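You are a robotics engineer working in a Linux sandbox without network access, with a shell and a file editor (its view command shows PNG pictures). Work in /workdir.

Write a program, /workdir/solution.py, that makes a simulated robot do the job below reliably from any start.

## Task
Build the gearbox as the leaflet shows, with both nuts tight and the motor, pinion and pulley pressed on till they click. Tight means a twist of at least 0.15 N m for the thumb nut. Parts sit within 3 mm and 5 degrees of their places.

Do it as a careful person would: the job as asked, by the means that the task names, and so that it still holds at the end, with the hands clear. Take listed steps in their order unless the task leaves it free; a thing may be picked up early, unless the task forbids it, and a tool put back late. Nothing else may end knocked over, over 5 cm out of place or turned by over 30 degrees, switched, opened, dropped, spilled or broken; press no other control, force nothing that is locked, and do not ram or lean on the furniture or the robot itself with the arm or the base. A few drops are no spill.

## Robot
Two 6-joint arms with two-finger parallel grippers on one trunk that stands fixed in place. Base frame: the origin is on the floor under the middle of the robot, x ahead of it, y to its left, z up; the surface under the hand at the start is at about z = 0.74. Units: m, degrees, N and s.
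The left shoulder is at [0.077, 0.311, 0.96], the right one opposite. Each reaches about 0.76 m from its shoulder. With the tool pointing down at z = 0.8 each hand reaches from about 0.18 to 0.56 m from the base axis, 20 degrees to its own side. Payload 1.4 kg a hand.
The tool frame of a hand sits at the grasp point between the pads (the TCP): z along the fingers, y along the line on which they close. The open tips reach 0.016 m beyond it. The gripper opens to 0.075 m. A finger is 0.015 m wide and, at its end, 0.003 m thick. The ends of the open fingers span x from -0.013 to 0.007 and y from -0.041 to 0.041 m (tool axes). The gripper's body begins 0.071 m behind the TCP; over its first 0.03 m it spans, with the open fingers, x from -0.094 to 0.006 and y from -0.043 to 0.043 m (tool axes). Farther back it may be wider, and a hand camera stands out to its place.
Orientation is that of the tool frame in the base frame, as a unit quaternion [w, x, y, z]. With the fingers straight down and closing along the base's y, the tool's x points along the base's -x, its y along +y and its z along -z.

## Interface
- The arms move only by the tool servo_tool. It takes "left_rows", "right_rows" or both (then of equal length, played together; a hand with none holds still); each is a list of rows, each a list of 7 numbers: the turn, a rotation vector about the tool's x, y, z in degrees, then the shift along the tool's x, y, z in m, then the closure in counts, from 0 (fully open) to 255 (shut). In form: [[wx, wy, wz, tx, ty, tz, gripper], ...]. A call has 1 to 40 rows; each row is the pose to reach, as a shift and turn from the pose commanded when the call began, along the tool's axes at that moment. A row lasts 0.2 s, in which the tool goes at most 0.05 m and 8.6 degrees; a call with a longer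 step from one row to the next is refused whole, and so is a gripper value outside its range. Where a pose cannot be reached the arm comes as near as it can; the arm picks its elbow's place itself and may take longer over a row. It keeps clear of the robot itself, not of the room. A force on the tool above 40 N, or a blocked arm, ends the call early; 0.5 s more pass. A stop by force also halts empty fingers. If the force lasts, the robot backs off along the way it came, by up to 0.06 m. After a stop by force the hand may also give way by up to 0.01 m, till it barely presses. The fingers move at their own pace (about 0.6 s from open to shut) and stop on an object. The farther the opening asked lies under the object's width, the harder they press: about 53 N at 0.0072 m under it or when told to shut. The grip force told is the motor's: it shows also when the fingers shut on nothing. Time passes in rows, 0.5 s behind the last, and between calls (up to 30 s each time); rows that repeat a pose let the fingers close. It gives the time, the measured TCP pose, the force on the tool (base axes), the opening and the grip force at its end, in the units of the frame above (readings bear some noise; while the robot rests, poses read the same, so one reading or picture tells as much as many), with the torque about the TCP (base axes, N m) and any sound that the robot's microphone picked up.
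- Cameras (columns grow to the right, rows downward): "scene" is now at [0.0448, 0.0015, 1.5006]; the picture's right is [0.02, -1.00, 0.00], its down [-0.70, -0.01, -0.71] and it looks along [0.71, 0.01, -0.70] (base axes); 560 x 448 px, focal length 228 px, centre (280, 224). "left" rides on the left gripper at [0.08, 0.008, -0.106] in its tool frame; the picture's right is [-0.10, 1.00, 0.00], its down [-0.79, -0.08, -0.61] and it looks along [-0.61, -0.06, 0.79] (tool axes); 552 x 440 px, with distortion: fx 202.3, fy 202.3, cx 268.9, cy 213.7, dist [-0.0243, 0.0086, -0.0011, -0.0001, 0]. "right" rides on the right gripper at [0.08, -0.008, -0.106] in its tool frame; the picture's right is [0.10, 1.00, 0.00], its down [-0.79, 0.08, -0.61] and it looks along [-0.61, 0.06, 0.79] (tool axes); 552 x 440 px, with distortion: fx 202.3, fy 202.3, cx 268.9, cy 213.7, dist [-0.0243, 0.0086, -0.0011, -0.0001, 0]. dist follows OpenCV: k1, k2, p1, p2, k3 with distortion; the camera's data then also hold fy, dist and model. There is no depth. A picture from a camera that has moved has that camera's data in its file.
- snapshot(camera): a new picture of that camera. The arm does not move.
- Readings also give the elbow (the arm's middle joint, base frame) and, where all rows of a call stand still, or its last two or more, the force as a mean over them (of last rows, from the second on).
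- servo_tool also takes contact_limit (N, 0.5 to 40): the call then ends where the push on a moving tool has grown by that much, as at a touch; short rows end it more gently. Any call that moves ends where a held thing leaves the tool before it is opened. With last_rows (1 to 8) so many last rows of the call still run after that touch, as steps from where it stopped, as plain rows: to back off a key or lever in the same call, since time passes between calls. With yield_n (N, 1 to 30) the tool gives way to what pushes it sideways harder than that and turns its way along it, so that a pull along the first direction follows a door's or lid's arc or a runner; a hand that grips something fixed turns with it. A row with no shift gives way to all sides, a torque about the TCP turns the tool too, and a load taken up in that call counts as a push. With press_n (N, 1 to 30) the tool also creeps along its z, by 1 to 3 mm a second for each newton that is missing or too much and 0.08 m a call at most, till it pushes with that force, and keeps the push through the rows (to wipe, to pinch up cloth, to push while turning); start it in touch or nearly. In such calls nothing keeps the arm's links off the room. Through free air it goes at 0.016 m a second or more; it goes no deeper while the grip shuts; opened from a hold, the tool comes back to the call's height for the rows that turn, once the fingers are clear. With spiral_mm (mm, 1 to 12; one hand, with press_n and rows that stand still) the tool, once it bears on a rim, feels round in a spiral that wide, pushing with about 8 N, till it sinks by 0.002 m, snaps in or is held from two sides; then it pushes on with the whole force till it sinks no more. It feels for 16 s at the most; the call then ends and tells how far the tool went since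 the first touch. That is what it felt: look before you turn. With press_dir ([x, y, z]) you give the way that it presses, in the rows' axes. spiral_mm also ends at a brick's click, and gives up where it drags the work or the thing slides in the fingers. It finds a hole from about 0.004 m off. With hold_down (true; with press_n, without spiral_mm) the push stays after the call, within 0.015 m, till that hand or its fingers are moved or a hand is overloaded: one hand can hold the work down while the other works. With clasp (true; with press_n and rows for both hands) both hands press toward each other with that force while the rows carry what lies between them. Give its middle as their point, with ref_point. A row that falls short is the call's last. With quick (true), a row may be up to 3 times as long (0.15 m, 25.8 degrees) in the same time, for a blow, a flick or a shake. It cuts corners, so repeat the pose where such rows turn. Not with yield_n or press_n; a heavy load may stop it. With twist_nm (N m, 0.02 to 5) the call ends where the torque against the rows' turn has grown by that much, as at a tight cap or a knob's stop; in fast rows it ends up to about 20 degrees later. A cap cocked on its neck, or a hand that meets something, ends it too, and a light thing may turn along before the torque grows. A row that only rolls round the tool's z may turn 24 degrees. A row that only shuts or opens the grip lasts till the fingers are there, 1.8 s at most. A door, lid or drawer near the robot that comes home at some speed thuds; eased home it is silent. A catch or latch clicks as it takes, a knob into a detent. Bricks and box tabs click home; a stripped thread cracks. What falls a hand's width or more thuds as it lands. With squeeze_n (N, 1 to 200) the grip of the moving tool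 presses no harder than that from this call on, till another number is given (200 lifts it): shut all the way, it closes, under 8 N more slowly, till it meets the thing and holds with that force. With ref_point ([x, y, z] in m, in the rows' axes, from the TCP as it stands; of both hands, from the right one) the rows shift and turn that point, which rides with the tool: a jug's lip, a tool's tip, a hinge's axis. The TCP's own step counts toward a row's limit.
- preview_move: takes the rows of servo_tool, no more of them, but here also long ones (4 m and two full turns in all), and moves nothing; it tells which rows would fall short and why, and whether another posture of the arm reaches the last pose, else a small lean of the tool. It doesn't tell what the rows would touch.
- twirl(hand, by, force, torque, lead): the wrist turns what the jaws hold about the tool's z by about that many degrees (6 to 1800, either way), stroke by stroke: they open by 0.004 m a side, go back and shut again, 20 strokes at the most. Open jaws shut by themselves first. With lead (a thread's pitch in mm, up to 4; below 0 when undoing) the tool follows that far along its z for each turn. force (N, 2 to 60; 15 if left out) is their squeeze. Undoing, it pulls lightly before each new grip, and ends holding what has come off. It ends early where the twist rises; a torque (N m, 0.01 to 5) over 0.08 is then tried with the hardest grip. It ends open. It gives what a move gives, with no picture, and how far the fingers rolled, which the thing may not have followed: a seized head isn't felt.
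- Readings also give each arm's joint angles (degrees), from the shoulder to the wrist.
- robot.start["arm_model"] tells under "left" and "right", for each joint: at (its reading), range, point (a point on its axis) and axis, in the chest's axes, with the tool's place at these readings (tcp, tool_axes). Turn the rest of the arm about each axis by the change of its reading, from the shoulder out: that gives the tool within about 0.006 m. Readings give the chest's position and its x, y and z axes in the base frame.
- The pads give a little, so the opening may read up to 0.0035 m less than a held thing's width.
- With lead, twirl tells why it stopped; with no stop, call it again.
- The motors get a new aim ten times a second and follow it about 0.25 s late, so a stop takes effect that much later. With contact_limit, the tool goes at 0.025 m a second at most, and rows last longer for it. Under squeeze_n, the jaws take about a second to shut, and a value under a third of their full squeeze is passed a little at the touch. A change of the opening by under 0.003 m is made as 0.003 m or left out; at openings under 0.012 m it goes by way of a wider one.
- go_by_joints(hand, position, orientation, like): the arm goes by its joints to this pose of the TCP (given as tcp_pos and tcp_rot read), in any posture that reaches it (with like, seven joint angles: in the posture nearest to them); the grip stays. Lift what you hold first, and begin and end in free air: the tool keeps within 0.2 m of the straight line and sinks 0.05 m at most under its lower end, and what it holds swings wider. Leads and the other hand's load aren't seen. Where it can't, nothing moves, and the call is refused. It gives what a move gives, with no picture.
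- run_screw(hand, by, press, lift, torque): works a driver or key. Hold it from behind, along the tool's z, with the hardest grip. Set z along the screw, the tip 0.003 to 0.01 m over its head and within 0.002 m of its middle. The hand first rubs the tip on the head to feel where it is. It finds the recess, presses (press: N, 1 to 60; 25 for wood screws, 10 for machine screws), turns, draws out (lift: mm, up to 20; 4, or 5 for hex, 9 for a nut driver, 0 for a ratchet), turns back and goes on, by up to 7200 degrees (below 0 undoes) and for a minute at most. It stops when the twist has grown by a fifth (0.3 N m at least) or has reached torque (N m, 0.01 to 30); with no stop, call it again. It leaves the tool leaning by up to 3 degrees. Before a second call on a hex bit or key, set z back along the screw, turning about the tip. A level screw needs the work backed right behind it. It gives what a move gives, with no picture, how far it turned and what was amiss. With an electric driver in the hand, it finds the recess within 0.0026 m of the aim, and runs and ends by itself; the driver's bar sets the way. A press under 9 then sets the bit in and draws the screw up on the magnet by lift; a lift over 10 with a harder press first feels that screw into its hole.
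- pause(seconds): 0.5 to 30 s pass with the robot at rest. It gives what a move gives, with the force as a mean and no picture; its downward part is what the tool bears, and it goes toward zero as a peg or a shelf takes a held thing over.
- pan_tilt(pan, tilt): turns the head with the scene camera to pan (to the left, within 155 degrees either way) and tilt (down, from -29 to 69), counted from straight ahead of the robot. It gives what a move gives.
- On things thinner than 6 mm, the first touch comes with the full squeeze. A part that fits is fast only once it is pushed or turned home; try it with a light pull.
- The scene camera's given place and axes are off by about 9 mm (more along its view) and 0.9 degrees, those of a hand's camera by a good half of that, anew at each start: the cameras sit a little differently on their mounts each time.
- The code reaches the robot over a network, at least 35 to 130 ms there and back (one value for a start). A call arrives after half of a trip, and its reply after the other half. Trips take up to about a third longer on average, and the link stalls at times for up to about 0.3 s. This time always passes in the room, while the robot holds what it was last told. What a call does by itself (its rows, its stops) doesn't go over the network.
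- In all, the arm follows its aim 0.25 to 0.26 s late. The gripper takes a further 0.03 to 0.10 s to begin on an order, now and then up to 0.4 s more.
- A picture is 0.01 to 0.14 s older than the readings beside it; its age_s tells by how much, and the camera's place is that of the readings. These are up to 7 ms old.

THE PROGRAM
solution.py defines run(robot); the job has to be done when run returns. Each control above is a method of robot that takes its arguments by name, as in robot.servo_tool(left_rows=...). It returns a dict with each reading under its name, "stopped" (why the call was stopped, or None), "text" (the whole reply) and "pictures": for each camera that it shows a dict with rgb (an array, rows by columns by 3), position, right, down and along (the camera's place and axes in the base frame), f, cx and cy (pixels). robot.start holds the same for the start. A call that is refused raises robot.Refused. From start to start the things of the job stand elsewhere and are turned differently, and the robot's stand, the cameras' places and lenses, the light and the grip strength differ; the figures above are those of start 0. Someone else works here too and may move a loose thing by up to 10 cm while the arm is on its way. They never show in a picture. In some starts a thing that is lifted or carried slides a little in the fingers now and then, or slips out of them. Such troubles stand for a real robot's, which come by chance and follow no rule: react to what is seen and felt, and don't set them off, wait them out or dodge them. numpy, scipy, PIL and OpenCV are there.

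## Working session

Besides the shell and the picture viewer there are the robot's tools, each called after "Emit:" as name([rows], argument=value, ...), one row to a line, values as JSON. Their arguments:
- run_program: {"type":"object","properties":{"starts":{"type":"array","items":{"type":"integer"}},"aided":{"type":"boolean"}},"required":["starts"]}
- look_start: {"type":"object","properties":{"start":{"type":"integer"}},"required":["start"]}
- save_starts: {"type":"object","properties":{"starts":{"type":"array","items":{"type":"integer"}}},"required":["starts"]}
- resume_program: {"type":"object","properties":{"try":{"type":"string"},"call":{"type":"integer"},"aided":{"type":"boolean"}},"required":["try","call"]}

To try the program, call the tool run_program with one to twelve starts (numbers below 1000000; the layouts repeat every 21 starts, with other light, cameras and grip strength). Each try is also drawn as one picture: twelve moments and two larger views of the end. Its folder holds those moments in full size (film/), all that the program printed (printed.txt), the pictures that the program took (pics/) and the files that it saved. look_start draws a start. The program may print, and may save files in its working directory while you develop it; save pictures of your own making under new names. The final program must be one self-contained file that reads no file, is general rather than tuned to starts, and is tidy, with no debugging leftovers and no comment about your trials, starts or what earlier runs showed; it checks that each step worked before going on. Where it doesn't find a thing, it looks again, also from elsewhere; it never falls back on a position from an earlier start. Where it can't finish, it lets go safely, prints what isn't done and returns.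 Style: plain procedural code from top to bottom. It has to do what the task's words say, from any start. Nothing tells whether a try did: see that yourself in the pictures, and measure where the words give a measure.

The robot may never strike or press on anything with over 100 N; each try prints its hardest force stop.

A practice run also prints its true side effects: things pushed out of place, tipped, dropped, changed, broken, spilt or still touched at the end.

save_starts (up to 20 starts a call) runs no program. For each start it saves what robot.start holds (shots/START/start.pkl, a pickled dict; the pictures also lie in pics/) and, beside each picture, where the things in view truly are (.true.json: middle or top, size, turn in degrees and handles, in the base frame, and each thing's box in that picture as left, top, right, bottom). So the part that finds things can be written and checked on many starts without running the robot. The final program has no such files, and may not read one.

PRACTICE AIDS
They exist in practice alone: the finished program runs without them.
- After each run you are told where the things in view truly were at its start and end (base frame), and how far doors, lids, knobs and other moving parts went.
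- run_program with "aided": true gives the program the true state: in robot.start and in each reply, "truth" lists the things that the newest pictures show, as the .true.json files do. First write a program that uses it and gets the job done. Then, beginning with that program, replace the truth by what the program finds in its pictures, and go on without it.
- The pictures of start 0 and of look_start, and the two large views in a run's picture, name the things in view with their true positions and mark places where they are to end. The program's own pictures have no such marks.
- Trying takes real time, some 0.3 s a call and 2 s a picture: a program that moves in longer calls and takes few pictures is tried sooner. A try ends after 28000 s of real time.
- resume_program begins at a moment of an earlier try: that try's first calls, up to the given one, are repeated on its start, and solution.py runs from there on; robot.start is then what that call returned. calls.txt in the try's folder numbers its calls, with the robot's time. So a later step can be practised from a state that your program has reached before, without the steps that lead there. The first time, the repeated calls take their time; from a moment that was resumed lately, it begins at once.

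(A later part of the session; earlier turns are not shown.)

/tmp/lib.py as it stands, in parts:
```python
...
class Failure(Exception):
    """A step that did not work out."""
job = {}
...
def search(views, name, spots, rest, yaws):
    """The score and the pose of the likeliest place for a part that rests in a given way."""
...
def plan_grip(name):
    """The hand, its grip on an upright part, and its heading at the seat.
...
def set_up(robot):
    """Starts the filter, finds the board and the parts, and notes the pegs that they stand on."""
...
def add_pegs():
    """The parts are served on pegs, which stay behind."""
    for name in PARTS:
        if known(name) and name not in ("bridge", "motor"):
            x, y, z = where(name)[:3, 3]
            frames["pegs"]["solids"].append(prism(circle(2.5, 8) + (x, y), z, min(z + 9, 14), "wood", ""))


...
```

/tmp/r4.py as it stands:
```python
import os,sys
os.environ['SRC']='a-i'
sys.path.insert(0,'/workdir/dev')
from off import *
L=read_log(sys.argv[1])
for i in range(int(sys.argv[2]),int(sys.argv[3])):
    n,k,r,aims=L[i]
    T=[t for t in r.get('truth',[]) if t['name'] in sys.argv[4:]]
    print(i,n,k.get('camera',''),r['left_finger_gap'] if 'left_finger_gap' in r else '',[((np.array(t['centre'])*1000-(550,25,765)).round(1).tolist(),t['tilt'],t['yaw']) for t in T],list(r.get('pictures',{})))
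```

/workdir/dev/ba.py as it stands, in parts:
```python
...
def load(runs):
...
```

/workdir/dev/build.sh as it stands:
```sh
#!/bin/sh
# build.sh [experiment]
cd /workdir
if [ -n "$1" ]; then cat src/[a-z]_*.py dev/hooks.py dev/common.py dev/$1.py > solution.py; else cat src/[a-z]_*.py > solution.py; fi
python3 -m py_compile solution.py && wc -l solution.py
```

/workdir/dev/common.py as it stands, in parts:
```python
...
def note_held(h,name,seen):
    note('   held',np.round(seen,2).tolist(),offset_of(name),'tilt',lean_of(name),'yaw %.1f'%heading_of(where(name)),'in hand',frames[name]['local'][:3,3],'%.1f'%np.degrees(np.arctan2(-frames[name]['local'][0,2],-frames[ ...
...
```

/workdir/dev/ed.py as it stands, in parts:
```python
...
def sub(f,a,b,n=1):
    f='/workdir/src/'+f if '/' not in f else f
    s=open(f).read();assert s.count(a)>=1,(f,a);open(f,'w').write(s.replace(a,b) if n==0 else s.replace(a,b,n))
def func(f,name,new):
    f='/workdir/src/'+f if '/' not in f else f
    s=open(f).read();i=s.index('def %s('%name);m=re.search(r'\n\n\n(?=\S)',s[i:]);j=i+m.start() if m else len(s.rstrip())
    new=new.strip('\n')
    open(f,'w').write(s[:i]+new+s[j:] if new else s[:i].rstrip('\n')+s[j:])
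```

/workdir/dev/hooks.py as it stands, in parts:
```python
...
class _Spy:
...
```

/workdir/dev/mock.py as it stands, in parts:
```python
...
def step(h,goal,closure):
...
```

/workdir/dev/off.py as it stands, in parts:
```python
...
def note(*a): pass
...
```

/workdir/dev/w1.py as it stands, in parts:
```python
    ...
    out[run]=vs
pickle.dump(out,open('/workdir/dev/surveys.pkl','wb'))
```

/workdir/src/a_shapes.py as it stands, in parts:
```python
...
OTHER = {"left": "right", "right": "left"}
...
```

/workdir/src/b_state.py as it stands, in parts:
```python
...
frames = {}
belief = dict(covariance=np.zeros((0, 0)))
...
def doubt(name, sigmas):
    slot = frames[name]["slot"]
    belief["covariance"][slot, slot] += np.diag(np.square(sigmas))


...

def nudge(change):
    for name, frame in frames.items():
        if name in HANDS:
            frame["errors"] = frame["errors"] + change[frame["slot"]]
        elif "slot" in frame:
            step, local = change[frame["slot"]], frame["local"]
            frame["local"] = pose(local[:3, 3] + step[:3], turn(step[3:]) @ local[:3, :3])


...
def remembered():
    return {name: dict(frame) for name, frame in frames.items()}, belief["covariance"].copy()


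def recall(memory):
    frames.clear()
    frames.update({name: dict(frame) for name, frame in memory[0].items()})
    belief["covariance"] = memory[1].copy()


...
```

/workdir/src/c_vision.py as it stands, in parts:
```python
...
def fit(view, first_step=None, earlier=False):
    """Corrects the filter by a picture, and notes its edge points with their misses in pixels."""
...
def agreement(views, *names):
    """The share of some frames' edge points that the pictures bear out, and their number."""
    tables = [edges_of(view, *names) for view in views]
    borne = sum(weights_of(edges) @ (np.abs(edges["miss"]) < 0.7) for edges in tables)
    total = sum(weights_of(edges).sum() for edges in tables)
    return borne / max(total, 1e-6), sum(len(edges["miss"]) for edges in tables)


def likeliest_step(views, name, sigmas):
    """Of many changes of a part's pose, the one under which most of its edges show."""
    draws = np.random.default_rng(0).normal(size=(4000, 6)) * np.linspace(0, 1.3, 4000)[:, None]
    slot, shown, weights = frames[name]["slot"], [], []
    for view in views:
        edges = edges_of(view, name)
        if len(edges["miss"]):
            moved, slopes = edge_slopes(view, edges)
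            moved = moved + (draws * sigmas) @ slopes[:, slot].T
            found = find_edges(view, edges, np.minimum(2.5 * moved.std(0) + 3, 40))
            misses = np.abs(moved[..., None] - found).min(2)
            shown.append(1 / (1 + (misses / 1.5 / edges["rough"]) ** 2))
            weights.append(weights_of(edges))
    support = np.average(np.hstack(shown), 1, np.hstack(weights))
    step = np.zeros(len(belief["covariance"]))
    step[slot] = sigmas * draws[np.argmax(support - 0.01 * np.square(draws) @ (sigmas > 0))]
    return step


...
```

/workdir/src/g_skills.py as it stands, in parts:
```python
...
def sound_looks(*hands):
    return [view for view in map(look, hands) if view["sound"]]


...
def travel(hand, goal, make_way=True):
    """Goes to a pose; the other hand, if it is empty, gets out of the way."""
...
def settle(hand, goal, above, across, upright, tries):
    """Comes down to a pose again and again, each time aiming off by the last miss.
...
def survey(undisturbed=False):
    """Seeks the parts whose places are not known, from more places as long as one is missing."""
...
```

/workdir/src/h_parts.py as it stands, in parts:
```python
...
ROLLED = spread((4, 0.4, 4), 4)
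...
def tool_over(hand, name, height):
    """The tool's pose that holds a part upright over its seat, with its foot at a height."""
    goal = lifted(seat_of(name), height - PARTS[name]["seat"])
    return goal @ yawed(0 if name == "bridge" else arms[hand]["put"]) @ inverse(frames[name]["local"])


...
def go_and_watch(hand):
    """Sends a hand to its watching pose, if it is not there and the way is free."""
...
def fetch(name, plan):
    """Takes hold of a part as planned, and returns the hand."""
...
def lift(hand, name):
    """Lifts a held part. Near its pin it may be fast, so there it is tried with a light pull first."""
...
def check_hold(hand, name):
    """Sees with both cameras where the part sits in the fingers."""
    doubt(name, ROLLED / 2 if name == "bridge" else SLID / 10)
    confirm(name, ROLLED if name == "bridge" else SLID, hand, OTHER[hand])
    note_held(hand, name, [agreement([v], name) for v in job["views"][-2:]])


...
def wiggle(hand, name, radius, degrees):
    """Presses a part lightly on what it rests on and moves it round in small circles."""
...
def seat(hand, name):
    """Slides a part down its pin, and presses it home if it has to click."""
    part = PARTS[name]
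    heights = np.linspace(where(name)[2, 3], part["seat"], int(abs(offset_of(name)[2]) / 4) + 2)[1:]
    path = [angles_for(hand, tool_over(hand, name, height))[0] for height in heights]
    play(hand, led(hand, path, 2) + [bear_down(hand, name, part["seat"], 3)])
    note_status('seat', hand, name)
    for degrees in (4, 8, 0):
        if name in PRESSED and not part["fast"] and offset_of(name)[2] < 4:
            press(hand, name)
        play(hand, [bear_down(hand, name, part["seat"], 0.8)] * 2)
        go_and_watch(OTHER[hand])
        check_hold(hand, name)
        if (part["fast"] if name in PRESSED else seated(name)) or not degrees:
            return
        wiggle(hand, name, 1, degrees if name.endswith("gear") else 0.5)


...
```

View /workdir/runs/020_start35/film.png

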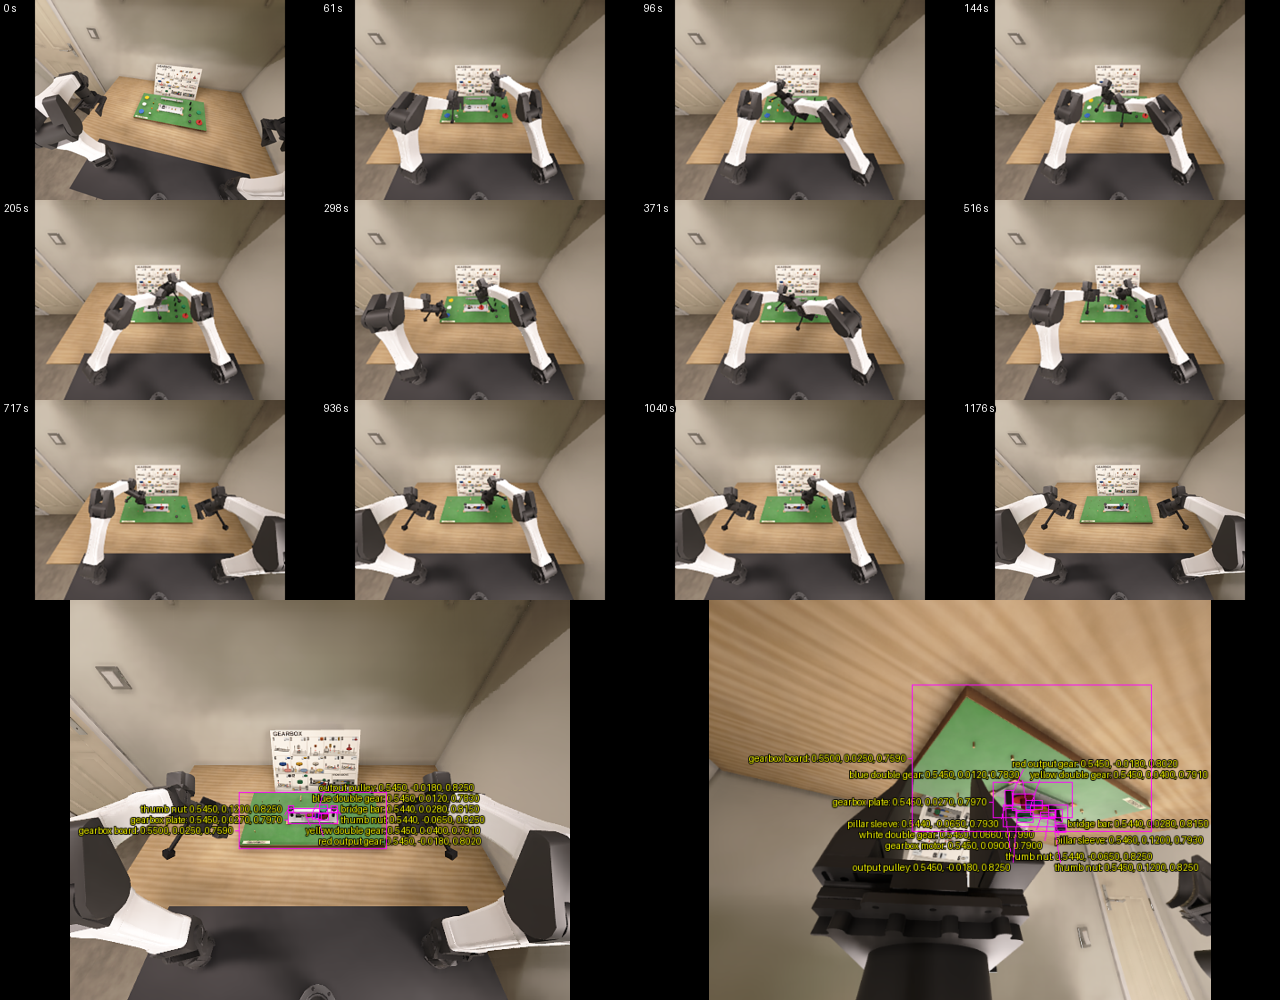

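```bash
cd /workdir; awk '/===== bridge/{p=1} /===== first nut/{p=0} p' runs/020_start38/dev.txt | grep -v -E "settle|watch|unseen" | cut -c1-210
```

```text
[269 467 1973] ===== bridge left tilt 48 -70.0 -90 True
[275 480 2002]       fit left 0.02 0.59 0.9 []
[275 480 2002]    look failed left 0.02
[277 481 2007]       fit left 0.02 0.60 0.8 []
[277 481 2008]       fit left 0.5 0.60 0.2 []
[277 481 2008]       fit left 0.5 0.61 0.2 []
[277 481 2009]       fit left 0.5 0.28 3.0 []
[277 481 2009]       fit left 0.5 0.33 2.5 []
[277 481 2010]       fit left 0.5 0.29 1.6 []
[277 481 2010] pick [100.2    2.45   9.77] off [-1.01  0.17  0.03]
[278 486 2026] gap 21.2 55.8
[283 491 2056]    held [[0.92, 155.0], [0.97, 92.0]] [ 1.8   2.07 23.22] tilt [-0.32 -0.54] yaw 0.1 in hand [-15.26   0.11  35.51] 48.2 err [ 0.36  0.63 -0.25] tilt 1 yaw -90.0
[288 497 2084]    held [[0.8, 153.0], [0.97, 95.0]] [ 2.12 -0.84 23.97] tilt [-0.74  0.04] yaw -0.2 in hand [-15.5    0.13  35.54] 48.3 err [ 0.67 -0.26  0.49] tilt 1 yaw -90.0
[290 501 2098]    down [-0.42  0.31 12.84] F [1.9, 1.1, 1.2] M [0.0, 0.06, -0.02] lead [ 0.16  0.81 -0.33 -0.04  0.08  0.32] gap 21.2 56.0
[291 503 2119]    seat [0.56 0.86 3.36] F [-4.3, 0.1, 5.0] M [0.16, 0.01, 0.07] lead [ 0.03  1.47  0.57  0.61  1.7  -0.04] gap 21.2 55.9
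[294 504 2142]    held [[0.75, 133.0], [0.93, 82.0]] [ 0.17 -0.43  4.14] tilt [-0.22 -0.17] yaw -0.3 in hand [-15.52   0.11  35.45] 48.4 err [0.74 0.15 0.67] tilt 0 yaw -90.0
[295 508 2181]    wiggle [0.86 0.88 3.29] F [-2.4, -0.4, 3.0] M [-0.04, 0.0, 0.05] lead [-0.01  1.49  0.29  1.46  1.89  0.2 ] gap 21.2 55.5
[298 509 2202]    held [[0.77, 131.0], [0.97, 80.0]] [ 0.59 -0.51  4.14] tilt [-0.48 -0.15] yaw -0.0 in hand [-15.57   0.08  35.52] 48.4 err [ 0.14  0.06 -0.33] tilt 0 yaw -90.0
[299 513 2240]    wiggle [0.91 0.58 3.1 ] F [-1.3, -0.2, 3.4] M [-0.01, -0.01, 0.03] lead [-0.01  1.17  0.85  0.99  1.99 -0.05] gap 21.2 56.1
[302 514 2261]    held [[0.73, 130.0], [0.97, 81.0]] [ 0.79 -0.26  4.16] tilt [-0.28 -0.17] yaw -0.1 in hand [-15.41   0.05  35.37] 48.5 err [0.35 0.31 0.68] tilt 0 yaw -90.0
[306 518 2280] LEFT bridge 1 [ 0.75 -0.22  4.22] [-0.37 -0.23] fast False err [0.3  0.36 0.74] tilt 0 yaw -90.0
[306 518 2281]    plan value 37.5
[306 518 2281] ===== bridge left tilt 48 -90.0 -90 True
[310 525 2298]    refit ('left',) bridge 0.68 250 [  0.69 246.  ] [ 0.06 -0.07  0.01]
[310 525 2298] pick [-4.71  2.28 52.22] off [-0.26 -0.37 -0.05]
[311 527 2312] gap 20.9 56.1
[312 528 2327]    seat [0.88 1.1  3.81] F [3.9, -0.5, 3.5] M [0.11, 0.07, -0.01] lead [-0.    1.67  0.19  0.99  0.97 -0.06] gap 20.9 56.2
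[315 529 2347]    held [[0.85, 166.0], [0.97, 75.0]] [ 0.58 -0.84  4.29] tilt [ 0.36 -0.18] yaw -0.2 in hand [ 3.58 -0.04 13.3 ] 48.1 err [ 0.16 -0.26 -0.18] tilt 1 yaw -90.0
[316 533 2382]    wiggle [1.01 0.42 3.72] F [-0.7, -0.4, 1.7] M [-0.2, 0.02, 0.01] lead [0.04 0.84 1.46 0.47 1.62 0.32] gap 20.9 56.1
[319 534 2401]    held [[0.77, 166.0], [0.98, 76.0]] [ 0.66 -0.92  4.16] tilt [-0.15 -0.03] yaw -0.2 in hand [ 3.62 -0.1  13.29] 48.1 err [ 0.22 -0.33 -0.32] tilt 0 yaw -90.0
[320 538 2438]    wiggle [0.77 0.5  3.45] F [-8.8, 2.6, 2.4] M [-0.17, -0.08, 0.04] lead [0.01 1.11 0.91 0.95 1.52 0.17] gap 20.9 55.8
[323 539 2458]    held [[0.72, 166.0], [0.97, 76.0]] [ 0.49 -0.98  4.15] tilt [-0.09 -0.03] yaw -0.1 in hand [ 3.51 -0.07 13.36] 48.1 err [ 0.05 -0.4   0.68] tilt 0 yaw -90.0
[327 543 2475] LEFT bridge 1 [ 0.5  -0.53  3.96] [-0.41  0.  ] fast False err [0.05 0.06 0.49] tilt 0 yaw -90.0
[327 543 2476]    plan value 37.5
[327 543 2476] ===== bridge left tilt 48 -90.0 -90 True
[333 553 2499] pick [-4.93  2.07 51.99] off [-0.77  0.59 -0.57]
[334 554 2510] gap 21.2 56.1
[335 555 2521]    seat [0.24 0.6  3.48] F [1.4, 0.9, 2.8] M [-0.15, 0.06, 0.03] lead [-0.02  1.5   0.35  0.81  1.22 -0.24] gap 21.2 56.1
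[338 556 2542]    held [[0.84, 170.0], [0.96, 78.0]] [ 0.79 -0.72  4.04] tilt [ 0.11 -0.01] yaw -0.1 in hand [ 1.65 -0.13 14.87] 47.9 err [-0.64 -0.13 -0.43] tilt 0 yaw -90.0
[339 560 2579]    wiggle [0.78 0.27 3.34] F [-4.2, 0.0, 2.7] M [-0.11, 0.0, -0.07] lead [0.03 0.89 1.24 0.61 1.77 0.38] gap 21.2 56.3
[342 561 2597]    held [[0.77, 159.0], [0.95, 79.0]] [ 0.67 -0.94  4.2 ] tilt [ 0.15 -0.06] yaw -0.2 in hand [ 1.35 -0.09 15.11] 48.0 err [ 0.24 -0.35  0.73] tilt 0 yaw -90.0
[343 565 2636]    wiggle [-0.52  0.6   0.34] F [-0.8, 1.1, 2.4] M [-0.22, 0.0, -0.01] lead [-0.09  1.03  0.41  1.29  1.37  0.16] gap 21.2 55.9
[346 566 2657]    held [[0.69, 162.0], [0.92, 79.0]] [-0.07 -0.23  0.1 ] tilt [-1.1 -0. ] yaw 0.2 in hand [ 1.42 -0.09 15.02] 47.8 err [-0.55 -0.64 -0.37] tilt 0 yaw -90.0
[350 571 2677] LEFT bridge 1 [-0.24 -0.05  0.22] [-0.73 -0.13] fast False err [ 0.29 -0.47  0.75] tilt 0 yaw -90.0
[350 571 2680]    plan value 31.9
```

```bash
cd /workdir; awk '/===== bridge/{p=1} /===== first nut/{p=0} p' runs/020_start52/dev.txt | grep -v -E "watch" | cut -c1-210; python3 /tmp/r4.py 020_start52 280 290 "bridge bar" | cut -c1-200
```

```text
[274 494 2130] ===== bridge left tilt 49 -69.99999999999999 -90 True
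[280 508 2167]    settle [ 0.8   1.67 -1.56] [ 0.12  0.06 -0.01]
[281 510 2175]    settle [-3.27  1.16 -5.1 ] [0.44 0.83 0.18]
[282 512 2185]    settle [-0.96 -0.48 -0.42] [-0.16 -0.14 -0.08]
[282 512 2185] pick [100.18   2.49   9.79] off [0.99 0.43 0.45]
[283 513 2199] gap 21.1 51.4
[285 515 2217]    refit ('left',) bridge 0.64 178 [  0.57 180.  ] [ 0.12  0.03 -0.01]
[288 520 2238]    refit ('left', 'right') bridge 0.61 276 [  0.59 277.  ] [-0.19 -0.06  0.21]
[288 520 2238]    held [[0.58, 167.0], [0.61, 110.0]] [ 2.28  3.88 22.84] tilt [-1.42 -0.81] yaw 0.3 in hand [-8.25 -0.49 35.48] 49.0 err [-0.22  4.45 -0.64] tilt 8 yaw -90.0
[288 520 2238]    settle [-2.28 -3.88 -2.84] [-0.81  1.42 -0.35]
[289 523 2247]    settle [ 0.21 -1.98  5.41] [-0.61 -0.28 -0.34]
[290 525 2255]    settle [-0.6  -0.08 -0.64] [-0.03 -0.02  0.07]
[292 525 2261]    refit ('left', 'right') bridge 0.62 285 [  0.6 287. ] [-0.   -0.01 -0.02]
[292 525 2261]    held [[0.6, 175.0], [0.6, 112.0]] [ 1.01  0.18 21.41] tilt [0.12 0.15] yaw -0.3 in hand [-8.26 -0.52 35.34] 48.9 err [ 0.57  4.79 -1.07] tilt 6 yaw -90.0
[292 525 2261]    settle [-1.01 -0.18 -1.41] [ 0.15 -0.12  0.29]
[293 528 2274]    settle [ 0.64 -1.54  5.28] [-0.33 -0.35 -0.26]
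[294 530 2284]    settle [2.24 0.69 0.09] [-0.24 -0.17 -0.05]
[296 533 2299]    down [-0.38 -0.98 14.95] F [-0.2, 1.1, 1.8] M [0.02, 0.05, -0.03] lead [ 0.19  1.09 -0.04 -0.52  0.05  0.2 ] gap 20.8 50.9
[297 536 2338]    wiggle [-1.27  1.85 14.05] F [2.5, -0.1, 3.8] M [-0.01, 0.08, 0.01] lead [0.15 1.24 0.95 0.91 1.85 0.48] gap 20.8 50.8
[299 536 2350]       unseen right [('bridge', 0.22, 109.0)]
[299 536 2350]    refit ('left', 'right') bridge 0.46 287 [  0.53 283.  ] [-0.19 -0.06  0.59]
[299 536 2350]    held [[0.54, 172.0], [0.52, 111.0]] [-1.97  0.35 15.01] tilt [-1.02  0.35] yaw -0.4 in hand [-8.44 -0.6  35.1 ] 48.3 err [-0.46  4.97 -1.46] tilt 7 yaw -90.0
[300 541 2400]    wiggle [-2.75  1.04 14.65] F [4.6, -0.7, 4.5] M [0.05, 0.03, 0.01] lead [0.06 1.32 0.91 0.64 1.99 0.15] gap 20.8 51.1
[302 541 2410]       unseen right [('bridge', 0.34, 106.0)]
[302 541 2410]    refit ('left', 'right') bridge 0.47 277 [  0.59 276.  ] [-1.73  0.11  0.27]
[302 541 2410]    held [[0.61, 169.0], [0.56, 107.0]] [-2.49  1.77 15.06] tilt [-1.03  0.23] yaw -0.3 in hand [-8.72 -0.7  34.63] 47.7 err [ 0.01  5.39 -0.42] tilt 6 yaw -90.0
[303 546 2456]    wiggle [-1.63  1.25 14.75] F [1.8, -0.3, 4.6] M [0.0, -0.06, -0.04] lead [0.02 1.07 1.53 0.01 1.67 0.57] gap 20.8 50.6
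[306 548 2473]    refit ('left', 'right') bridge 0.50 278 [  0.59 274.  ] [-2.5  -0.06  1.82]
[306 548 2473]    held [[0.74, 166.0], [0.39, 108.0]] [-1.38  1.88 20.34] tilt [-0.38  0.33] yaw 0.1 in hand [-8.76 -0.7  34.48] 47.1 err [0.14 4.5  0.86] tilt 5 yaw -90.0
[306 548 2473]    settle [ 1.38 -1.88 -0.34] [ 0.33  0.38 -0.13]
[307 552 2483]    settle [ 1.8  -2.14  5.05] [-0.5  -0.32 -0.01]
[308 553 2490]    settle [-0.79 -0.9   1.49] [-0.19 -0.01 -0.27]
[311 555 2501]    refit ('left', 'right') bridge 0.46 278 [  0.49 278.  ] [ 0.06  0.03 -0.  ]
[311 555 2501]    held [[0.53, 171.0], [0.45, 107.0]] [ 1.68  1.6  21.16] tilt [-1.27  0.45] yaw 0.3 in hand [-8.93 -0.7  34.02] 46.7 err [ 0.17  5.23 -0.31] tilt 5 yaw -90.0
[311 555 2501]    settle [-1.68 -1.6  -1.16] [ 0.45  1.27 -0.28]
[312 558 2512]    settle [ 1.45 -1.14  5.06] [-0.52 -0.41 -0.34]
[313 560 2520]    settle [-0.84 -0.06 -1.77] [-0.11  0.09  0.19]
[314 562 2531]    down [ 1.13 -1.33 15.23] F [2.0, 1.1, 3.0] M [0.12, 0.02, -0.05] lead [ 0.21  1.08 -0.01 -0.3   0.01  0.02] gap 20.8 51.4
[315 565 2563]    wiggle [-0.39  1.5  14.63] F [0.0, -0.2, 3.1] M [-0.04, 0.04, 0.03] lead [0.17 1.34 0.56 1.18 1.83 0.29] gap 20.8 51.0
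[317 565 2571]    refit ('left', 'right') bridge 0.46 282 [  0.69 277.  ] [-2.66  0.07  1.07]
[317 565 2571]    held [[0.69, 167.0], [0.68, 110.0]] [-0.97 -2.18 16.47] tilt [-1.44 -0.69] yaw -0.1 in hand [-11.7   -0.54  35.06] 47.2 err [-0.49  2.39 -0.  ] tilt 5 yaw -90.0
[318 570 2614]    wiggle [-1.08 -0.37 16.41] F [3.7, -0.6, 4.0] M [0.06, -0.01, -0.04] lead [-0.12  1.47  0.53  1.12  1.62 -0.12] gap 20.8 51.1
[320 570 2623]    held [[0.89, 163.0], [0.99, 110.0]] [-1.3  -3.84 15.97] tilt [-2.87 -0.03] yaw -0.0 in hand [-13.07  -0.26  37.14] 46.8 err [ 0.12 -0.23 -0.51] tilt 4 yaw -90.0
[321 574 2659]    wiggle [-0.47  1.98  3.96] F [9.2, -3.0, 1.7] M [0.12, -0.02, 0.04] lead [-0.07 -0.08  1.19  0.74  1.2   0.57] gap 20.8 51.0
[322 575 2670]    seat [-1.46  0.93 -0.08] F [3.8, -0.5, 2.0] M [-0.03, 0.05, -0.04] lead [-0.    1.42 -0.14  0.98  1.48  0.14] gap 20.8 51.2
[324 576 2680]       unseen left [('blue gear', 0.06, 20.0), ('yellow gear', 0.28, 21.0)]
[325 576 2683]    held [[0.78, 140.0], [0.94, 93.0]] [-0.06  0.4   0.06] tilt [-0.84  0.13] yaw -0.2 in hand [-13.82  -0.36  37.15] 46.1 err [ 0.44 -0.99 -0.41] tilt 1 yaw -90.0
[329 581 2698] LEFT bridge 1 [ 0.16  0.91 -0.21] [-0.28  0.07] fast False err [ 0.68 -0.48  0.31] tilt 0 yaw -90.0
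[329 581 2702]    plan value 31.7
280 servo_tool  0.064 [([100.0, 3.0, 12.0], 0, -90.0)] []
281 servo_tool  0.064 [([100.0, 3.0, 12.0], 0, -90.0)] []
282 servo_tool  0.0211 [([106.0, 1.0, 12.0], 7, -69.0)] []
283 servo_tool  0.0208 [([104.0, 3.0, 28.0], 6, -69.0)] []
284 snapshot left  [([104.0, 3.0, 28.0], 6, -69.0)] ['left']
285 servo_tool  0.0208 [([-3.0, 2.0, 74.0], 8, -90.0)] []
286 snapshot left  [([-3.0, 2.0, 74.0], 8, -90.0)] ['left']
287 snapshot right  [([-3.0, 2.0, 74.0], 8, -90.0)] ['right']
288 servo_tool  0.0208 [([-5.0, 0.0, 67.0], 6, -90.0)] []
289 servo_tool  0.0208 [([-5.0, -2.0, 73.0], 6, -90.0)] []
```

```bash
cd /workdir; grep -B12 -A16 "out of reach" runs/020_start35/dev.txt | cut -c1-330; echo; grep -B8 -A24 "FAILURE" runs/020_start37/dev.txt | cut -c1-200; find runs -name "*.png" -path "*pics*" | wc -l
```

```text
[574 1097 5790]    tighten 4 head 81.2 [ 0.23 -0.3  -0.06] F [11.7, 4.4, 0.6] M [-0.1, 0.23, 0.13] lead [ 0.17 -0.76  0.42 -0.46  0.57  0.26] gap 21.8 55.4
[575 1098 5803]    tighten 8 head 77.6 [ 0.23 -0.3  -0.06] F [8.1, 2.4, 1.0] M [-0.03, -0.12, 0.09] lead [ 0.07 -1.02  0.83 -0.78  0.72  0.48] gap 21.8 55.0
[576 1099 5816]    tighten 12 head 73.9 [ 0.23 -0.3  -0.06] F [5.5, 1.7, 0.6] M [-0.06, -0.06, 0.06] lead [ 0.14 -1.08  0.9  -0.87  0.86  0.83] gap 21.8 55.2
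[577 1100 5828]    tighten 16 head 69.8 [ 0.23 -0.3  -0.06] F [-0.4, -1.9, -1.5] M [0.05, 0.02, 0.18] lead [ 0.12 -0.9   0.47 -0.48  0.85  0.7 ] gap 21.8 55.2
[578 1100 5841]    tighten 20 head 65.9 [ 0.23 -0.3  -0.06] F [-4.2, -3.5, -1.6] M [0.19, -0.06, 0.22] lead [ 0.11 -0.84  0.32 -0.3   0.86  0.74] gap 21.8 55.2
[579 1101 5855]    tighten 24 head 62.3 [ 0.23 -0.3  -0.06] F [4.1, 0.1, -1.2] M [0.13, 0.02, 0.23] lead [ 0.22 -0.9   0.45 -0.43  1.24  1.16] gap 21.8 55.5
[580 1102 5869]    tighten 28 head 58.3 [ 0.23 -0.3  -0.06] F [6.5, 1.3, -1.4] M [0.01, 0.11, 0.21] lead [ 0.19 -0.97  0.64 -0.61  1.14  1.2 ] gap 21.8 54.4
[581 1103 5882]    tighten 32 head 54.5 [ 0.23 -0.3  -0.06] F [1.7, -0.6, -1.1] M [0.0, 0.0, 0.24] lead [ 0.23 -0.95  0.58 -0.62  1.35  1.36] gap 21.8 55.1
[582 1104 5897]    tighten 36 head 50.7 [ 0.23 -0.3  -0.06] F [1.7, 1.2, 0.0] M [-0.01, -0.06, 0.23] lead [ 0.24 -1.07  0.82 -0.82  1.34  1.5 ] gap 21.8 55.3
[583 1105 5910]    tighten 40 head 47.2 [ 0.23 -0.3  -0.06] F [2.7, 0.3, -1.6] M [-0.06, 0.05, 0.35] lead [ 0.24 -1.13  0.98 -1.    1.47  2.06] gap 21.8 55.1
[584 1106 5923]    tighten 44 head 43.3 [ 0.23 -0.3  -0.06] F [4.7, 0.8, -2.9] M [0.14, 0.17, 0.52] lead [ 0.19 -0.83  0.46 -0.44  1.44  2.1 ] gap 21.8 55.0
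[585 1106 5935]    tighten 48 head 39.5 [ 0.23 -0.3  -0.06] F [8.6, 1.2, -0.6] M [0.17, 0.22, 0.56] lead [ 0.16 -0.73  0.25 -0.19  1.37  2.39] gap 21.8 55.4
[586 1106 5956] STOP None ["right hand out of reach, approached as far as the arm can: row 1 (row 1: the arm can't take that pose from this posture; short by 0.0 m and 3.0 degrees)"]
[589 1110 5966] LEFT second nut 1 [ 0.17 -0.26 -0.08] [ 0.6  -0.28] fast True err [ 0.71  0.13 -0.08] tilt 0 yaw -125.0
[589 1110 5969]    plan value 19.8
[589 1110 5969] ===== pulley right tilt 31 29.999999999999996 50 True
[592 1120 5990]    watch (array([-122.88,   90.77,   70.96]), np.float64(25.0))
[597 1128 6015]    settle [0.31 0.23 1.16] [-0.03 -0.01 -0.09]
[597 1128 6015] pick [   9.78 -245.14   -0.  ] off [-0.31 -0.24 -1.16]
[598 1129 6035] gap 34.7 55.2
[600 1135 6066]    watch (array([-122.88,   90.77,   70.96]), np.float64(25.0))
[602 1135 6074]    held [[0.9, 93.0], [0.69, 39.0]] [-0.16 -1.71 13.43] tilt [-0.14  0.02] yaw 49.8 in hand [ 6.1   0.03 17.75] 30.8 err [0.31 0.71 0.43] tilt 0 yaw -70.0
[602 1135 6074]    settle [ 0.16  1.71 -1.43] [0.02 0.14 0.19]
[603 1138 6086]    settle [-0.97 -0.58 -1.45] [-0.2   0.16  0.04]
[604 1139 6093]    settle [1.43 1.02 2.27] [ 0.21 -0.01 -0.23]
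[606 1142 6110]    down [0.35 1.29 6.87] F [0.9, -0.5, 2.7] M [0.0, 0.06, 0.03] lead [ 0.24  0.39  1.21 -1.08  0.36  0.23] gap 34.7 54.9
[607 1146 6151]    wiggle [-0.11 -1.05  0.97] F [-0.1, 0.1, 1.1] M [0.03, -0.05, 0.0] lead [-0.05  0.58  0.97  1.49  0.08  0.09] gap 34.7 55.5
[608 1147 6164]    seat [-0.01 -0.68  0.88] F [2.2, 0.8, 4.3] M [0.02, 0.0, 0.04] lead [-0.08  1.07  0.8   0.98  0.01  0.08] gap 34.7 55.0
[610 1152 6226]    press 9 [-0.99 -0.71 -0.62] F [3.6, 1.8, 9.7] M [0.04, 0.03, 0.02] lead [-0.11  3.27  2.18  3.78  0.57  0.  ] gap 34.7 54.4

[103 210 937]    held [[0.52, 4.0], [1.0, 18.0]] [-0.15  0.02  0.42] tilt [-0.08 -0.02] yaw -79.9 in hand [ 9.49 -0.05 22.46] 26.6 err [ 0.47 -0.02 -0.08] tilt 0 yaw -148.0
[107 214 954] LEFT long spacer 1 [-0.19  0.08  0.51] [0.02 0.11] fast False err [0.45 0.06 1.01] tilt 0 yaw -148.0
[107 214 957]    plan value 23.3
[107 214 957] ===== short spacer left tilt 42 -19.999999999999996 -20 True
[108 222 974]    watch (array([ -10.05, -130.62,  111.38]), np.float64(5.0))
[111 226 986]       unseen left [('white gear', 0.34, 25.0)]
[113 229 993]       unseen left [('short spacer', 0.26, 56.0)]
[113 229 993]    refit ('left',) short spacer 0.26 56 [ 0.45 52.  ] [ 4.71 -1.9   0.  ]
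[113 229 993] FAILURE the short spacer is not where it was 
[121 246 1030]    seek short spacer [('0.34', 0, [87.0, 166.0, 5.0]), ('0.34', 90, [88.0, 166.0, 6.0])]
[125 256 1051]    seek short spacer [('0.49', 0, [86.0, 165.0, 5.0]), ('0.46', 90, [85.0, 166.0, 6.0])]
[125 256 1052]    try short spacer 0.49 0.93 tip 0 yaw -0 [ 85.17 165.32   5.5 ] err [0.17 0.32 0.5 ] tilt 0 yaw -90.0
[125 256 1052]    try short spacer 0.46 0.59 tip 91 yaw 105 [ 84.95 165.26   5.83] err [-0.05  0.26  0.83] tilt 0 yaw -90.0
[125 256 1052] inspect short spacer 6 True [ 85.17 165.32   5.5 ] tip 0 yaw -0 err [0.17 0.32 0.5 ] tilt 0 yaw -90.0
[125 256 1055]    plan value 23.3
[125 256 1055] ===== short spacer left tilt 42 -19.999999999999996 -20 True
[126 266 1069]    watch (array([ -10.05, -130.62,  111.25]), np.float64(5.0))
[129 269 1080]       unseen left [('white gear', 0.18, 17.0)]
[131 272 1086]    refit ('left',) short spacer 0.38 56 [ 0.4 55. ] [ 1.52 -0.69  0.  ]
[131 272 1086]    settle [ 0.72 -0.96  0.32] [ 0.14 -0.05 -0.1 ]
[131 272 1086] pick [ 85.18 165.3   -0.  ] off [-0.71  0.99 -0.32]
[132 274 1096] gap 9.9 58.6
[134 280 1119]    watch (array([ -10.05, -130.62,  111.25]), np.float64(5.0))
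[136 280 1124]    held [[0.86, 22.0], [0.77, 14.0]] [ 1.03  0.71 36.49] tilt [-0.22 -0.2 ] yaw -19.9 in hand [ 6.39  0.04 18.95] 42.2 err [ 0.62 -0.34 -0.01] tilt 0 yaw -87.0
[136 280 1124]    settle [-1.03 -0.71 -4.49] [-0.2   0.22 -0.08]
[137 282 1129]    settle [-0.05 -0.1   2.84] [-0.06 -0.02  0.13]
[138 284 1134]    settle [ 0.41  0.17 -1.45] [ 0.12 -0.09 -0.06]
[139 286 1141]    down [ 0.35 -0.68 26.74] F [-2.0, 2.1, 3.0] M [0.02, 0.11, -0.01] lead [ 0.06  0.85  0.52 -0.37  0.06  0.12] gap 9.9 59.1
[140 289 1167]    wiggle [-0.49  0.91 23.33] F [0.9, -0.9, 1.5] M [0.01, 0.03, 0.02] lead [ 0.02  1.    0.42  3.34 -0.26  0.1 ] gap 9.9 58.7
[141 291 1179]    seat [-0.29  1.09  0.04] F [-1.6, 0.3, 3.5] M [0.03, -0.04, 0.08] lead [ 0.06  0.88  1.05  1.69 -0.29 -0.14] gap 9.9 58.9
[142 292 1186]    watch (array([ -10.05, -130.62,  111.25]), np.float64(5.0))
[144 292 1192]    held [[0.89, 22.0], [0.89, 11.0]] [ 0.32 -0.22  0.49] tilt [-0.01 -0.13] yaw -19.8 in hand [ 6.4   0.01 19.05] 42.2 err [ 0.92 -0.27 -0.01] tilt 0 yaw -87.0
[148 296 1202] LEFT short spacer 1 [ 0.2  -0.14  0.02] [-0.37 -0.18] fast False err [ 0.75 -0.2   0.52] tilt 0 yaw -87.0
1
```

```bash
cd /workdir; python3 - <<'E'
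import glob,re
for f in sorted(glob.glob('runs/020_*/dev.txt')):
    cur=None;out=[]
    for l in open(f):
        m=re.search(r'tighten (\d+) head.*M \[(.*?)\]',l)
        if m:
            if m.group(1)=='4': out.append([])
            out[-1].append(float(m.group(2).split(',')[2]))
        if 'LEFT' in l and 'nut' in l: print(f[5:16],[len(o) for o in out],out[-1][:3],out[-1][-6:],l.split('fast')[1].strip()[:60]);out=[]
E
grep -h "press " runs/020_*/dev.txt | awk '{print $5}' | tr '\n' ' '
```

```text
020_start21 [10] [0.15, 0.29, 0.26] [0.46, 0.5, 0.33, 0.48, 0.31, 0.31] True err [-0.52  0.04  0.18] tilt 0 yaw -94.0
020_start21 [33, 14] [0.07, 0.07, 0.08] [0.3, 0.27, 0.36, 0.41, 0.47, 0.5] True err [ 0.62  0.11 -0.24] tilt 0 yaw -126.0
020_start35 [29] [0.05, 0.05, 0.1] [0.35, 0.29, 0.41, 0.36, 0.48, 0.53] True err [-0.33 -0.6   0.07] tilt 0 yaw -95.0
020_start35 [30, 12] [0.13, 0.09, 0.06] [0.21, 0.24, 0.23, 0.35, 0.52, 0.56] True err [ 0.71  0.13 -0.08] tilt 0 yaw -125.0
020_start37 [9] [0.18, 0.3, 0.2] [0.36, 0.41, 0.4, 0.45, 0.36, 0.62] True err [-0.44  0.01  0.16] tilt 0 yaw -104.0
020_start37 [22] [0.07, 0.09, 0.0] [0.36, 0.33, 0.35, 0.46, 0.48, 0.5] True err [ 0.73 -0.24 -0.01] tilt 0 yaw -130.0
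020_start38 [8] [0.16, 0.21, 0.25] [0.25, 0.47, 0.44, 0.41, 0.48, 0.54] True err [-0.32 -0.96 -0.07] tilt 0 yaw -104.0
020_start38 [31, 21] [0.1, 0.06, 0.03] [0.32, 0.37, 0.37, 0.44, 0.48, 0.55] True err [ 0.69 -0.05 -0.14] tilt 0 yaw -126.0
020_start44 [11] [0.21, 0.17, 0.2] [0.46, 0.36, 0.33, 0.29, 0.36, 0.55] True err [-0.26 -0.67  0.1 ] tilt 0 yaw -97.0
020_start44 [31] [0.03, 0.08, 0.03] [0.26, 0.25, 0.39, 0.4, 0.44, 0.6] True err [ 0.52  0.17 -0.09] tilt 0 yaw -129.0
020_start47 [13] [0.11, 0.19, 0.2] [0.21, 0.33, 0.35, 0.46, 0.29, 0.45] True err [-0.21 -0.79  0.28] tilt 0 yaw -102.0
020_start47 [32, 7] [0.37, 0.32, 0.24] [0.32, 0.24, 0.23, 0.33, 0.43, 0.64] True err [ 0.5   0.05 -0.24] tilt 0 yaw -129.0
020_start48 [26] [0.0, 0.06, 0.05] [0.26, 0.34, 0.36, 0.39, 0.45, 0.57] True err [-0.29 -0.5   0.13] tilt 0 yaw -104.0
020_start48 [31, 20] [0.04, 0.03, 0.06] [0.28, 0.35, 0.32, 0.39, 0.49, 0.53] True err [ 0.89  0.   -0.22] tilt 0 yaw -129.0
020_start52 [35, 12] [0.21, 0.13, 0.27] [0.4, 0.46, 0.4, -0.09, 0.35, 0.4] True err [-0.46  0.27 -0.02] tilt 0 yaw -103.0
020_start52 [30, 13] [0.07, 0.08, 0.06] [0.37, 0.34, 0.34, 0.5, 0.46, 0.51] True err [ 0.7  -0.14 -0.09] tilt 0 yaw -128.0
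9 14 19 9 9 14 19 9 14 9 14 9 14 19 24 9 14 19 24 31 9 14 9 14 19 9 14 19 24 31 9 14 19 9 14 19 9 14 19 9 14 9 14 9 14 19 9 14 9 14 19 24 31 9 14 19 24 9 9 14 19 24 31 9 14 19 24 9 14 9 14 19 
```

```bash
cd /workdir; cat > /tmp/r10.py <<'E'
import sys,re,pickle,numpy as np
for run in sys.argv[1:]:
    L=[];f=open(f'/workdir/runs/{run}/log.pkl','rb')
    while True:
        try:L.append(pickle.load(f))
        except EOFError:break
    seq=[];hand=None
    for l in open(f'/workdir/runs/{run}/dev.txt'):
        m=re.search(r'===== (\w+) nut (\w+)',l)
        if m: which,hand=m.groups();seq=[]
        m=re.search(r'^\[(\d+) .*(tighten (\d+)|turned)',l)
        if m:
            r=L[int(m.group(1))-1][2];y=0.12 if which=='first' else -0.065
            T=[t for t in r.get('truth',[]) if t['name']=='thumb nut' and abs(t['centre'][1]-y)<.01]
            seq.append('%s%s:%.2f'%('|' if m.group(3) in(None,'4') else '',int(T[0]['yaw']) if T else '?',r[hand+'_moment'][2]))
        if 'LEFT' in l and 'nut' in l: print(run,which,' '.join(seq[-15:]))
E
python3 /tmp/r10.py 020_start21 020_start35 020_start37 020_start38 020_start44 020_start47 020_start48 020_start52
```

```text
020_start21 first |148:0.08 |4:0.08 |-138:0.06 |77:0.09 |-68:0.10 |-72:0.15 -76:0.29 -79:0.26 -83:0.26 -87:0.46 -91:0.50 -94:0.33 -94:0.48 -94:0.31 -94:0.31
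020_start21 second -86:0.05 |-89:0.07 -93:0.07 -97:0.08 -100:0.17 -104:0.25 -107:0.31 -110:0.28 -110:0.22 -112:0.30 -115:0.27 -117:0.36 -120:0.41 -123:0.47 -126:0.50
020_start35 first -46:0.09 -49:0.11 -54:-0.02 -57:0.13 -61:0.18 -65:0.20 -69:0.18 -73:0.17 -77:0.26 -81:0.35 -84:0.29 -88:0.41 -91:0.36 -95:0.48 -95:0.53
020_start35 second -71:0.09 -75:0.05 -79:0.03 |-83:0.13 -87:0.09 -91:0.06 -95:0.18 -99:0.22 -102:0.23 -106:0.21 -110:0.24 -114:0.23 -117:0.35 -121:0.52 -125:0.56
020_start37 first |-71:0.05 |143:0.07 |-1:0.08 |-145:0.06 |72:0.06 |-72:0.11 |-75:0.18 -79:0.30 -83:0.20 -87:0.36 -91:0.41 -94:0.40 -98:0.45 -102:0.36 -104:0.62
020_start37 second -81:0.08 -85:0.06 -89:0.02 -92:0.18 -96:0.16 -100:0.15 -104:0.22 -107:0.18 -111:0.30 -114:0.36 -117:0.33 -119:0.35 -123:0.46 -126:0.48 -129:0.50
020_start38 first |75:0.03 |-71:0.05 |143:0.06 |-2:0.09 |-146:0.04 |70:0.06 |-74:0.26 |-78:0.16 -81:0.21 -85:0.25 -89:0.47 -93:0.44 -97:0.41 -100:0.48 -104:0.54
020_start38 second -77:0.11 -81:0.04 -84:0.06 -89:0.08 -92:0.08 -96:0.15 -99:0.16 -103:0.22 -107:0.28 -111:0.32 -114:0.37 -117:0.37 -119:0.44 -123:0.48 -126:0.55
020_start44 first |-79:0.04 |141:0.07 |1:0.03 |-71:0.08 |-75:0.21 -79:0.17 -83:0.20 -87:0.22 -90:0.49 -94:0.46 -96:0.36 -96:0.33 -96:0.29 -96:0.36 -97:0.55
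020_start44 second -75:0.09 -78:0.09 -83:0.05 -86:0.09 -90:0.09 -94:0.11 -98:0.15 -102:0.14 -106:0.19 -110:0.26 -114:0.25 -118:0.39 -122:0.40 -125:0.44 -129:0.60
020_start47 first |9:0.03 |-72:0.07 |-76:0.11 -80:0.19 -83:0.20 -87:0.28 -90:0.47 -91:0.23 -91:0.29 -91:0.21 -91:0.33 -93:0.35 -96:0.46 -99:0.29 -102:0.45
020_start47 second -102:0.21 -106:0.23 -110:0.14 -114:0.40 -117:0.34 -121:0.30 -122:0.45 -123:0.30 |-123:0.37 -123:0.32 -123:0.24 -123:0.23 -124:0.33 -125:0.43 -128:0.64
020_start48 first -51:0.08 -55:0.08 -59:0.07 -62:0.11 -66:0.13 -70:0.12 -74:0.22 -78:0.23 -81:0.23 -85:0.26 -89:0.34 -93:0.36 -97:0.39 -100:0.45 -104:0.57
020_start48 second -76:0.07 -80:0.13 -84:0.14 -88:0.09 -92:0.09 -96:0.16 -99:0.16 -103:0.24 -107:0.26 -111:0.28 -114:0.35 -118:0.32 -122:0.39 -125:0.49 -129:0.53
020_start52 first -96:0.28 -99:0.45 |-98:0.05 |-98:0.21 -98:0.13 -98:0.27 -99:0.30 -100:0.47 -102:0.45 -102:0.40 -102:0.46 -103:0.40 -103:-0.09 -103:0.35 -103:0.40
020_start52 second -75:0.06 -79:0.11 |-83:0.07 -87:0.08 -91:0.06 -95:0.19 -99:0.19 -103:0.18 -106:0.17 -110:0.37 -114:0.34 -117:0.34 -121:0.50 -125:0.46 -128:0.51
```

```bash
cd /workdir; cat > /tmp/e.py <<'E'
import sys;sys.path.insert(0,'/workdir/dev')
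from ed import *
func('g_skills.py','confirm','''def refit(views, name, step, sigmas):
    """The share of a part's edges that show if pictures are fitted again after a step, and that state."""
    memory = remembered()
    nudge(step)
    doubt(name, sigmas / 4)
    for view in views:
        fit(view)
    outcome = agreement(views, name)[0], remembered()
    recall(memory)
    return outcome


def confirm(name, sigmas, *hands):
    """Looks whether a part is where it is thought to be, or off by about the sigmas.

    Gives 1 if the pictures bear out its place, -1 if they speak against it, else 0. Little shows
    of a slide of the bar along itself, so such slides are tried one by one."""
    views = sound_looks(*hands)
    if not views:
        raise Failure("the pictures do not match the bench")
    share, count = agreement(views, name)
    if count < 10:
        return 0
    if share < 0.7:
        slides = (-6, -3, 3, 6) if name == "bridge" else ()
        steps = [likeliest_step(views, name, sigmas)]
        steps += [step_of(name, np.r_[slide * frames[name]["local"][:3, 1], 0, 0, 0]) for slide in slides]
        outcomes = [refit(views, name, step, sigmas) for step in steps]
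        note('   refit', hands, name, '%.2f' % share, count, [('%.2f' % s, (m[0][name]["local"][:3, 3] - frames[name]["local"][:3, 3]).round(1).tolist()) for s, m in outcomes])
        better, state = max(outcomes, key=lambda pair: pair[0])
        if better > max(0.55, share + 0.2):
            recall(state)
            return 1
    return 1 if share > 0.35 else -1
''')
sub('c_vision.py','''    step = np.zeros(len(belief["covariance"]))
    step[slot] = sigmas * draws[np.argmax(support - 0.01 * np.square(draws) @ (sigmas > 0))]
    return step
''','''    return step_of(name, sigmas * draws[np.argmax(support - 0.01 * np.square(draws) @ (sigmas > 0))])
''')
sub('b_state.py','''def nudge(change):''','''def step_of(name, own):
    """The change of the filter's state that moves one frame alone."""
    change = np.zeros(len(belief["covariance"]))
    change[frames[name]["slot"]] = own
    return change


def nudge(change):''')
sub('h_parts.py','''wiggle(hand, name, 1, degrees if name.endswith("gear") else 0.5)''','''wiggle(hand, name, 2.5 if name == "bridge" else 1, degrees if name.endswith("gear") else 0.5)''')
E
python3 /tmp/e.py; cat > dev/z4.py <<'E'
def run(robot):
    robot=_Spy(robot);set_up(robot);survey(undisturbed=True);add_pegs();name='bridge'
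    hand=fetch(name,plan_grip(name));lift(hand,name);confirm(name,ROLLED,hand);note_held(hand,name,[agreement([v],name) for v in job["views"][-1:]])
    travel(hand,tool_over(hand,name,71));go_and_watch(OTHER[hand])
    for _ in range(2):
        check_hold(hand,name)
        settle(hand,tool_over(hand,name,68),tool_over(hand,name,74),0.9,2,3)
    check_hold(hand,name)
E
sh dev/build.sh z4
```

```text
2181 solution.py
```

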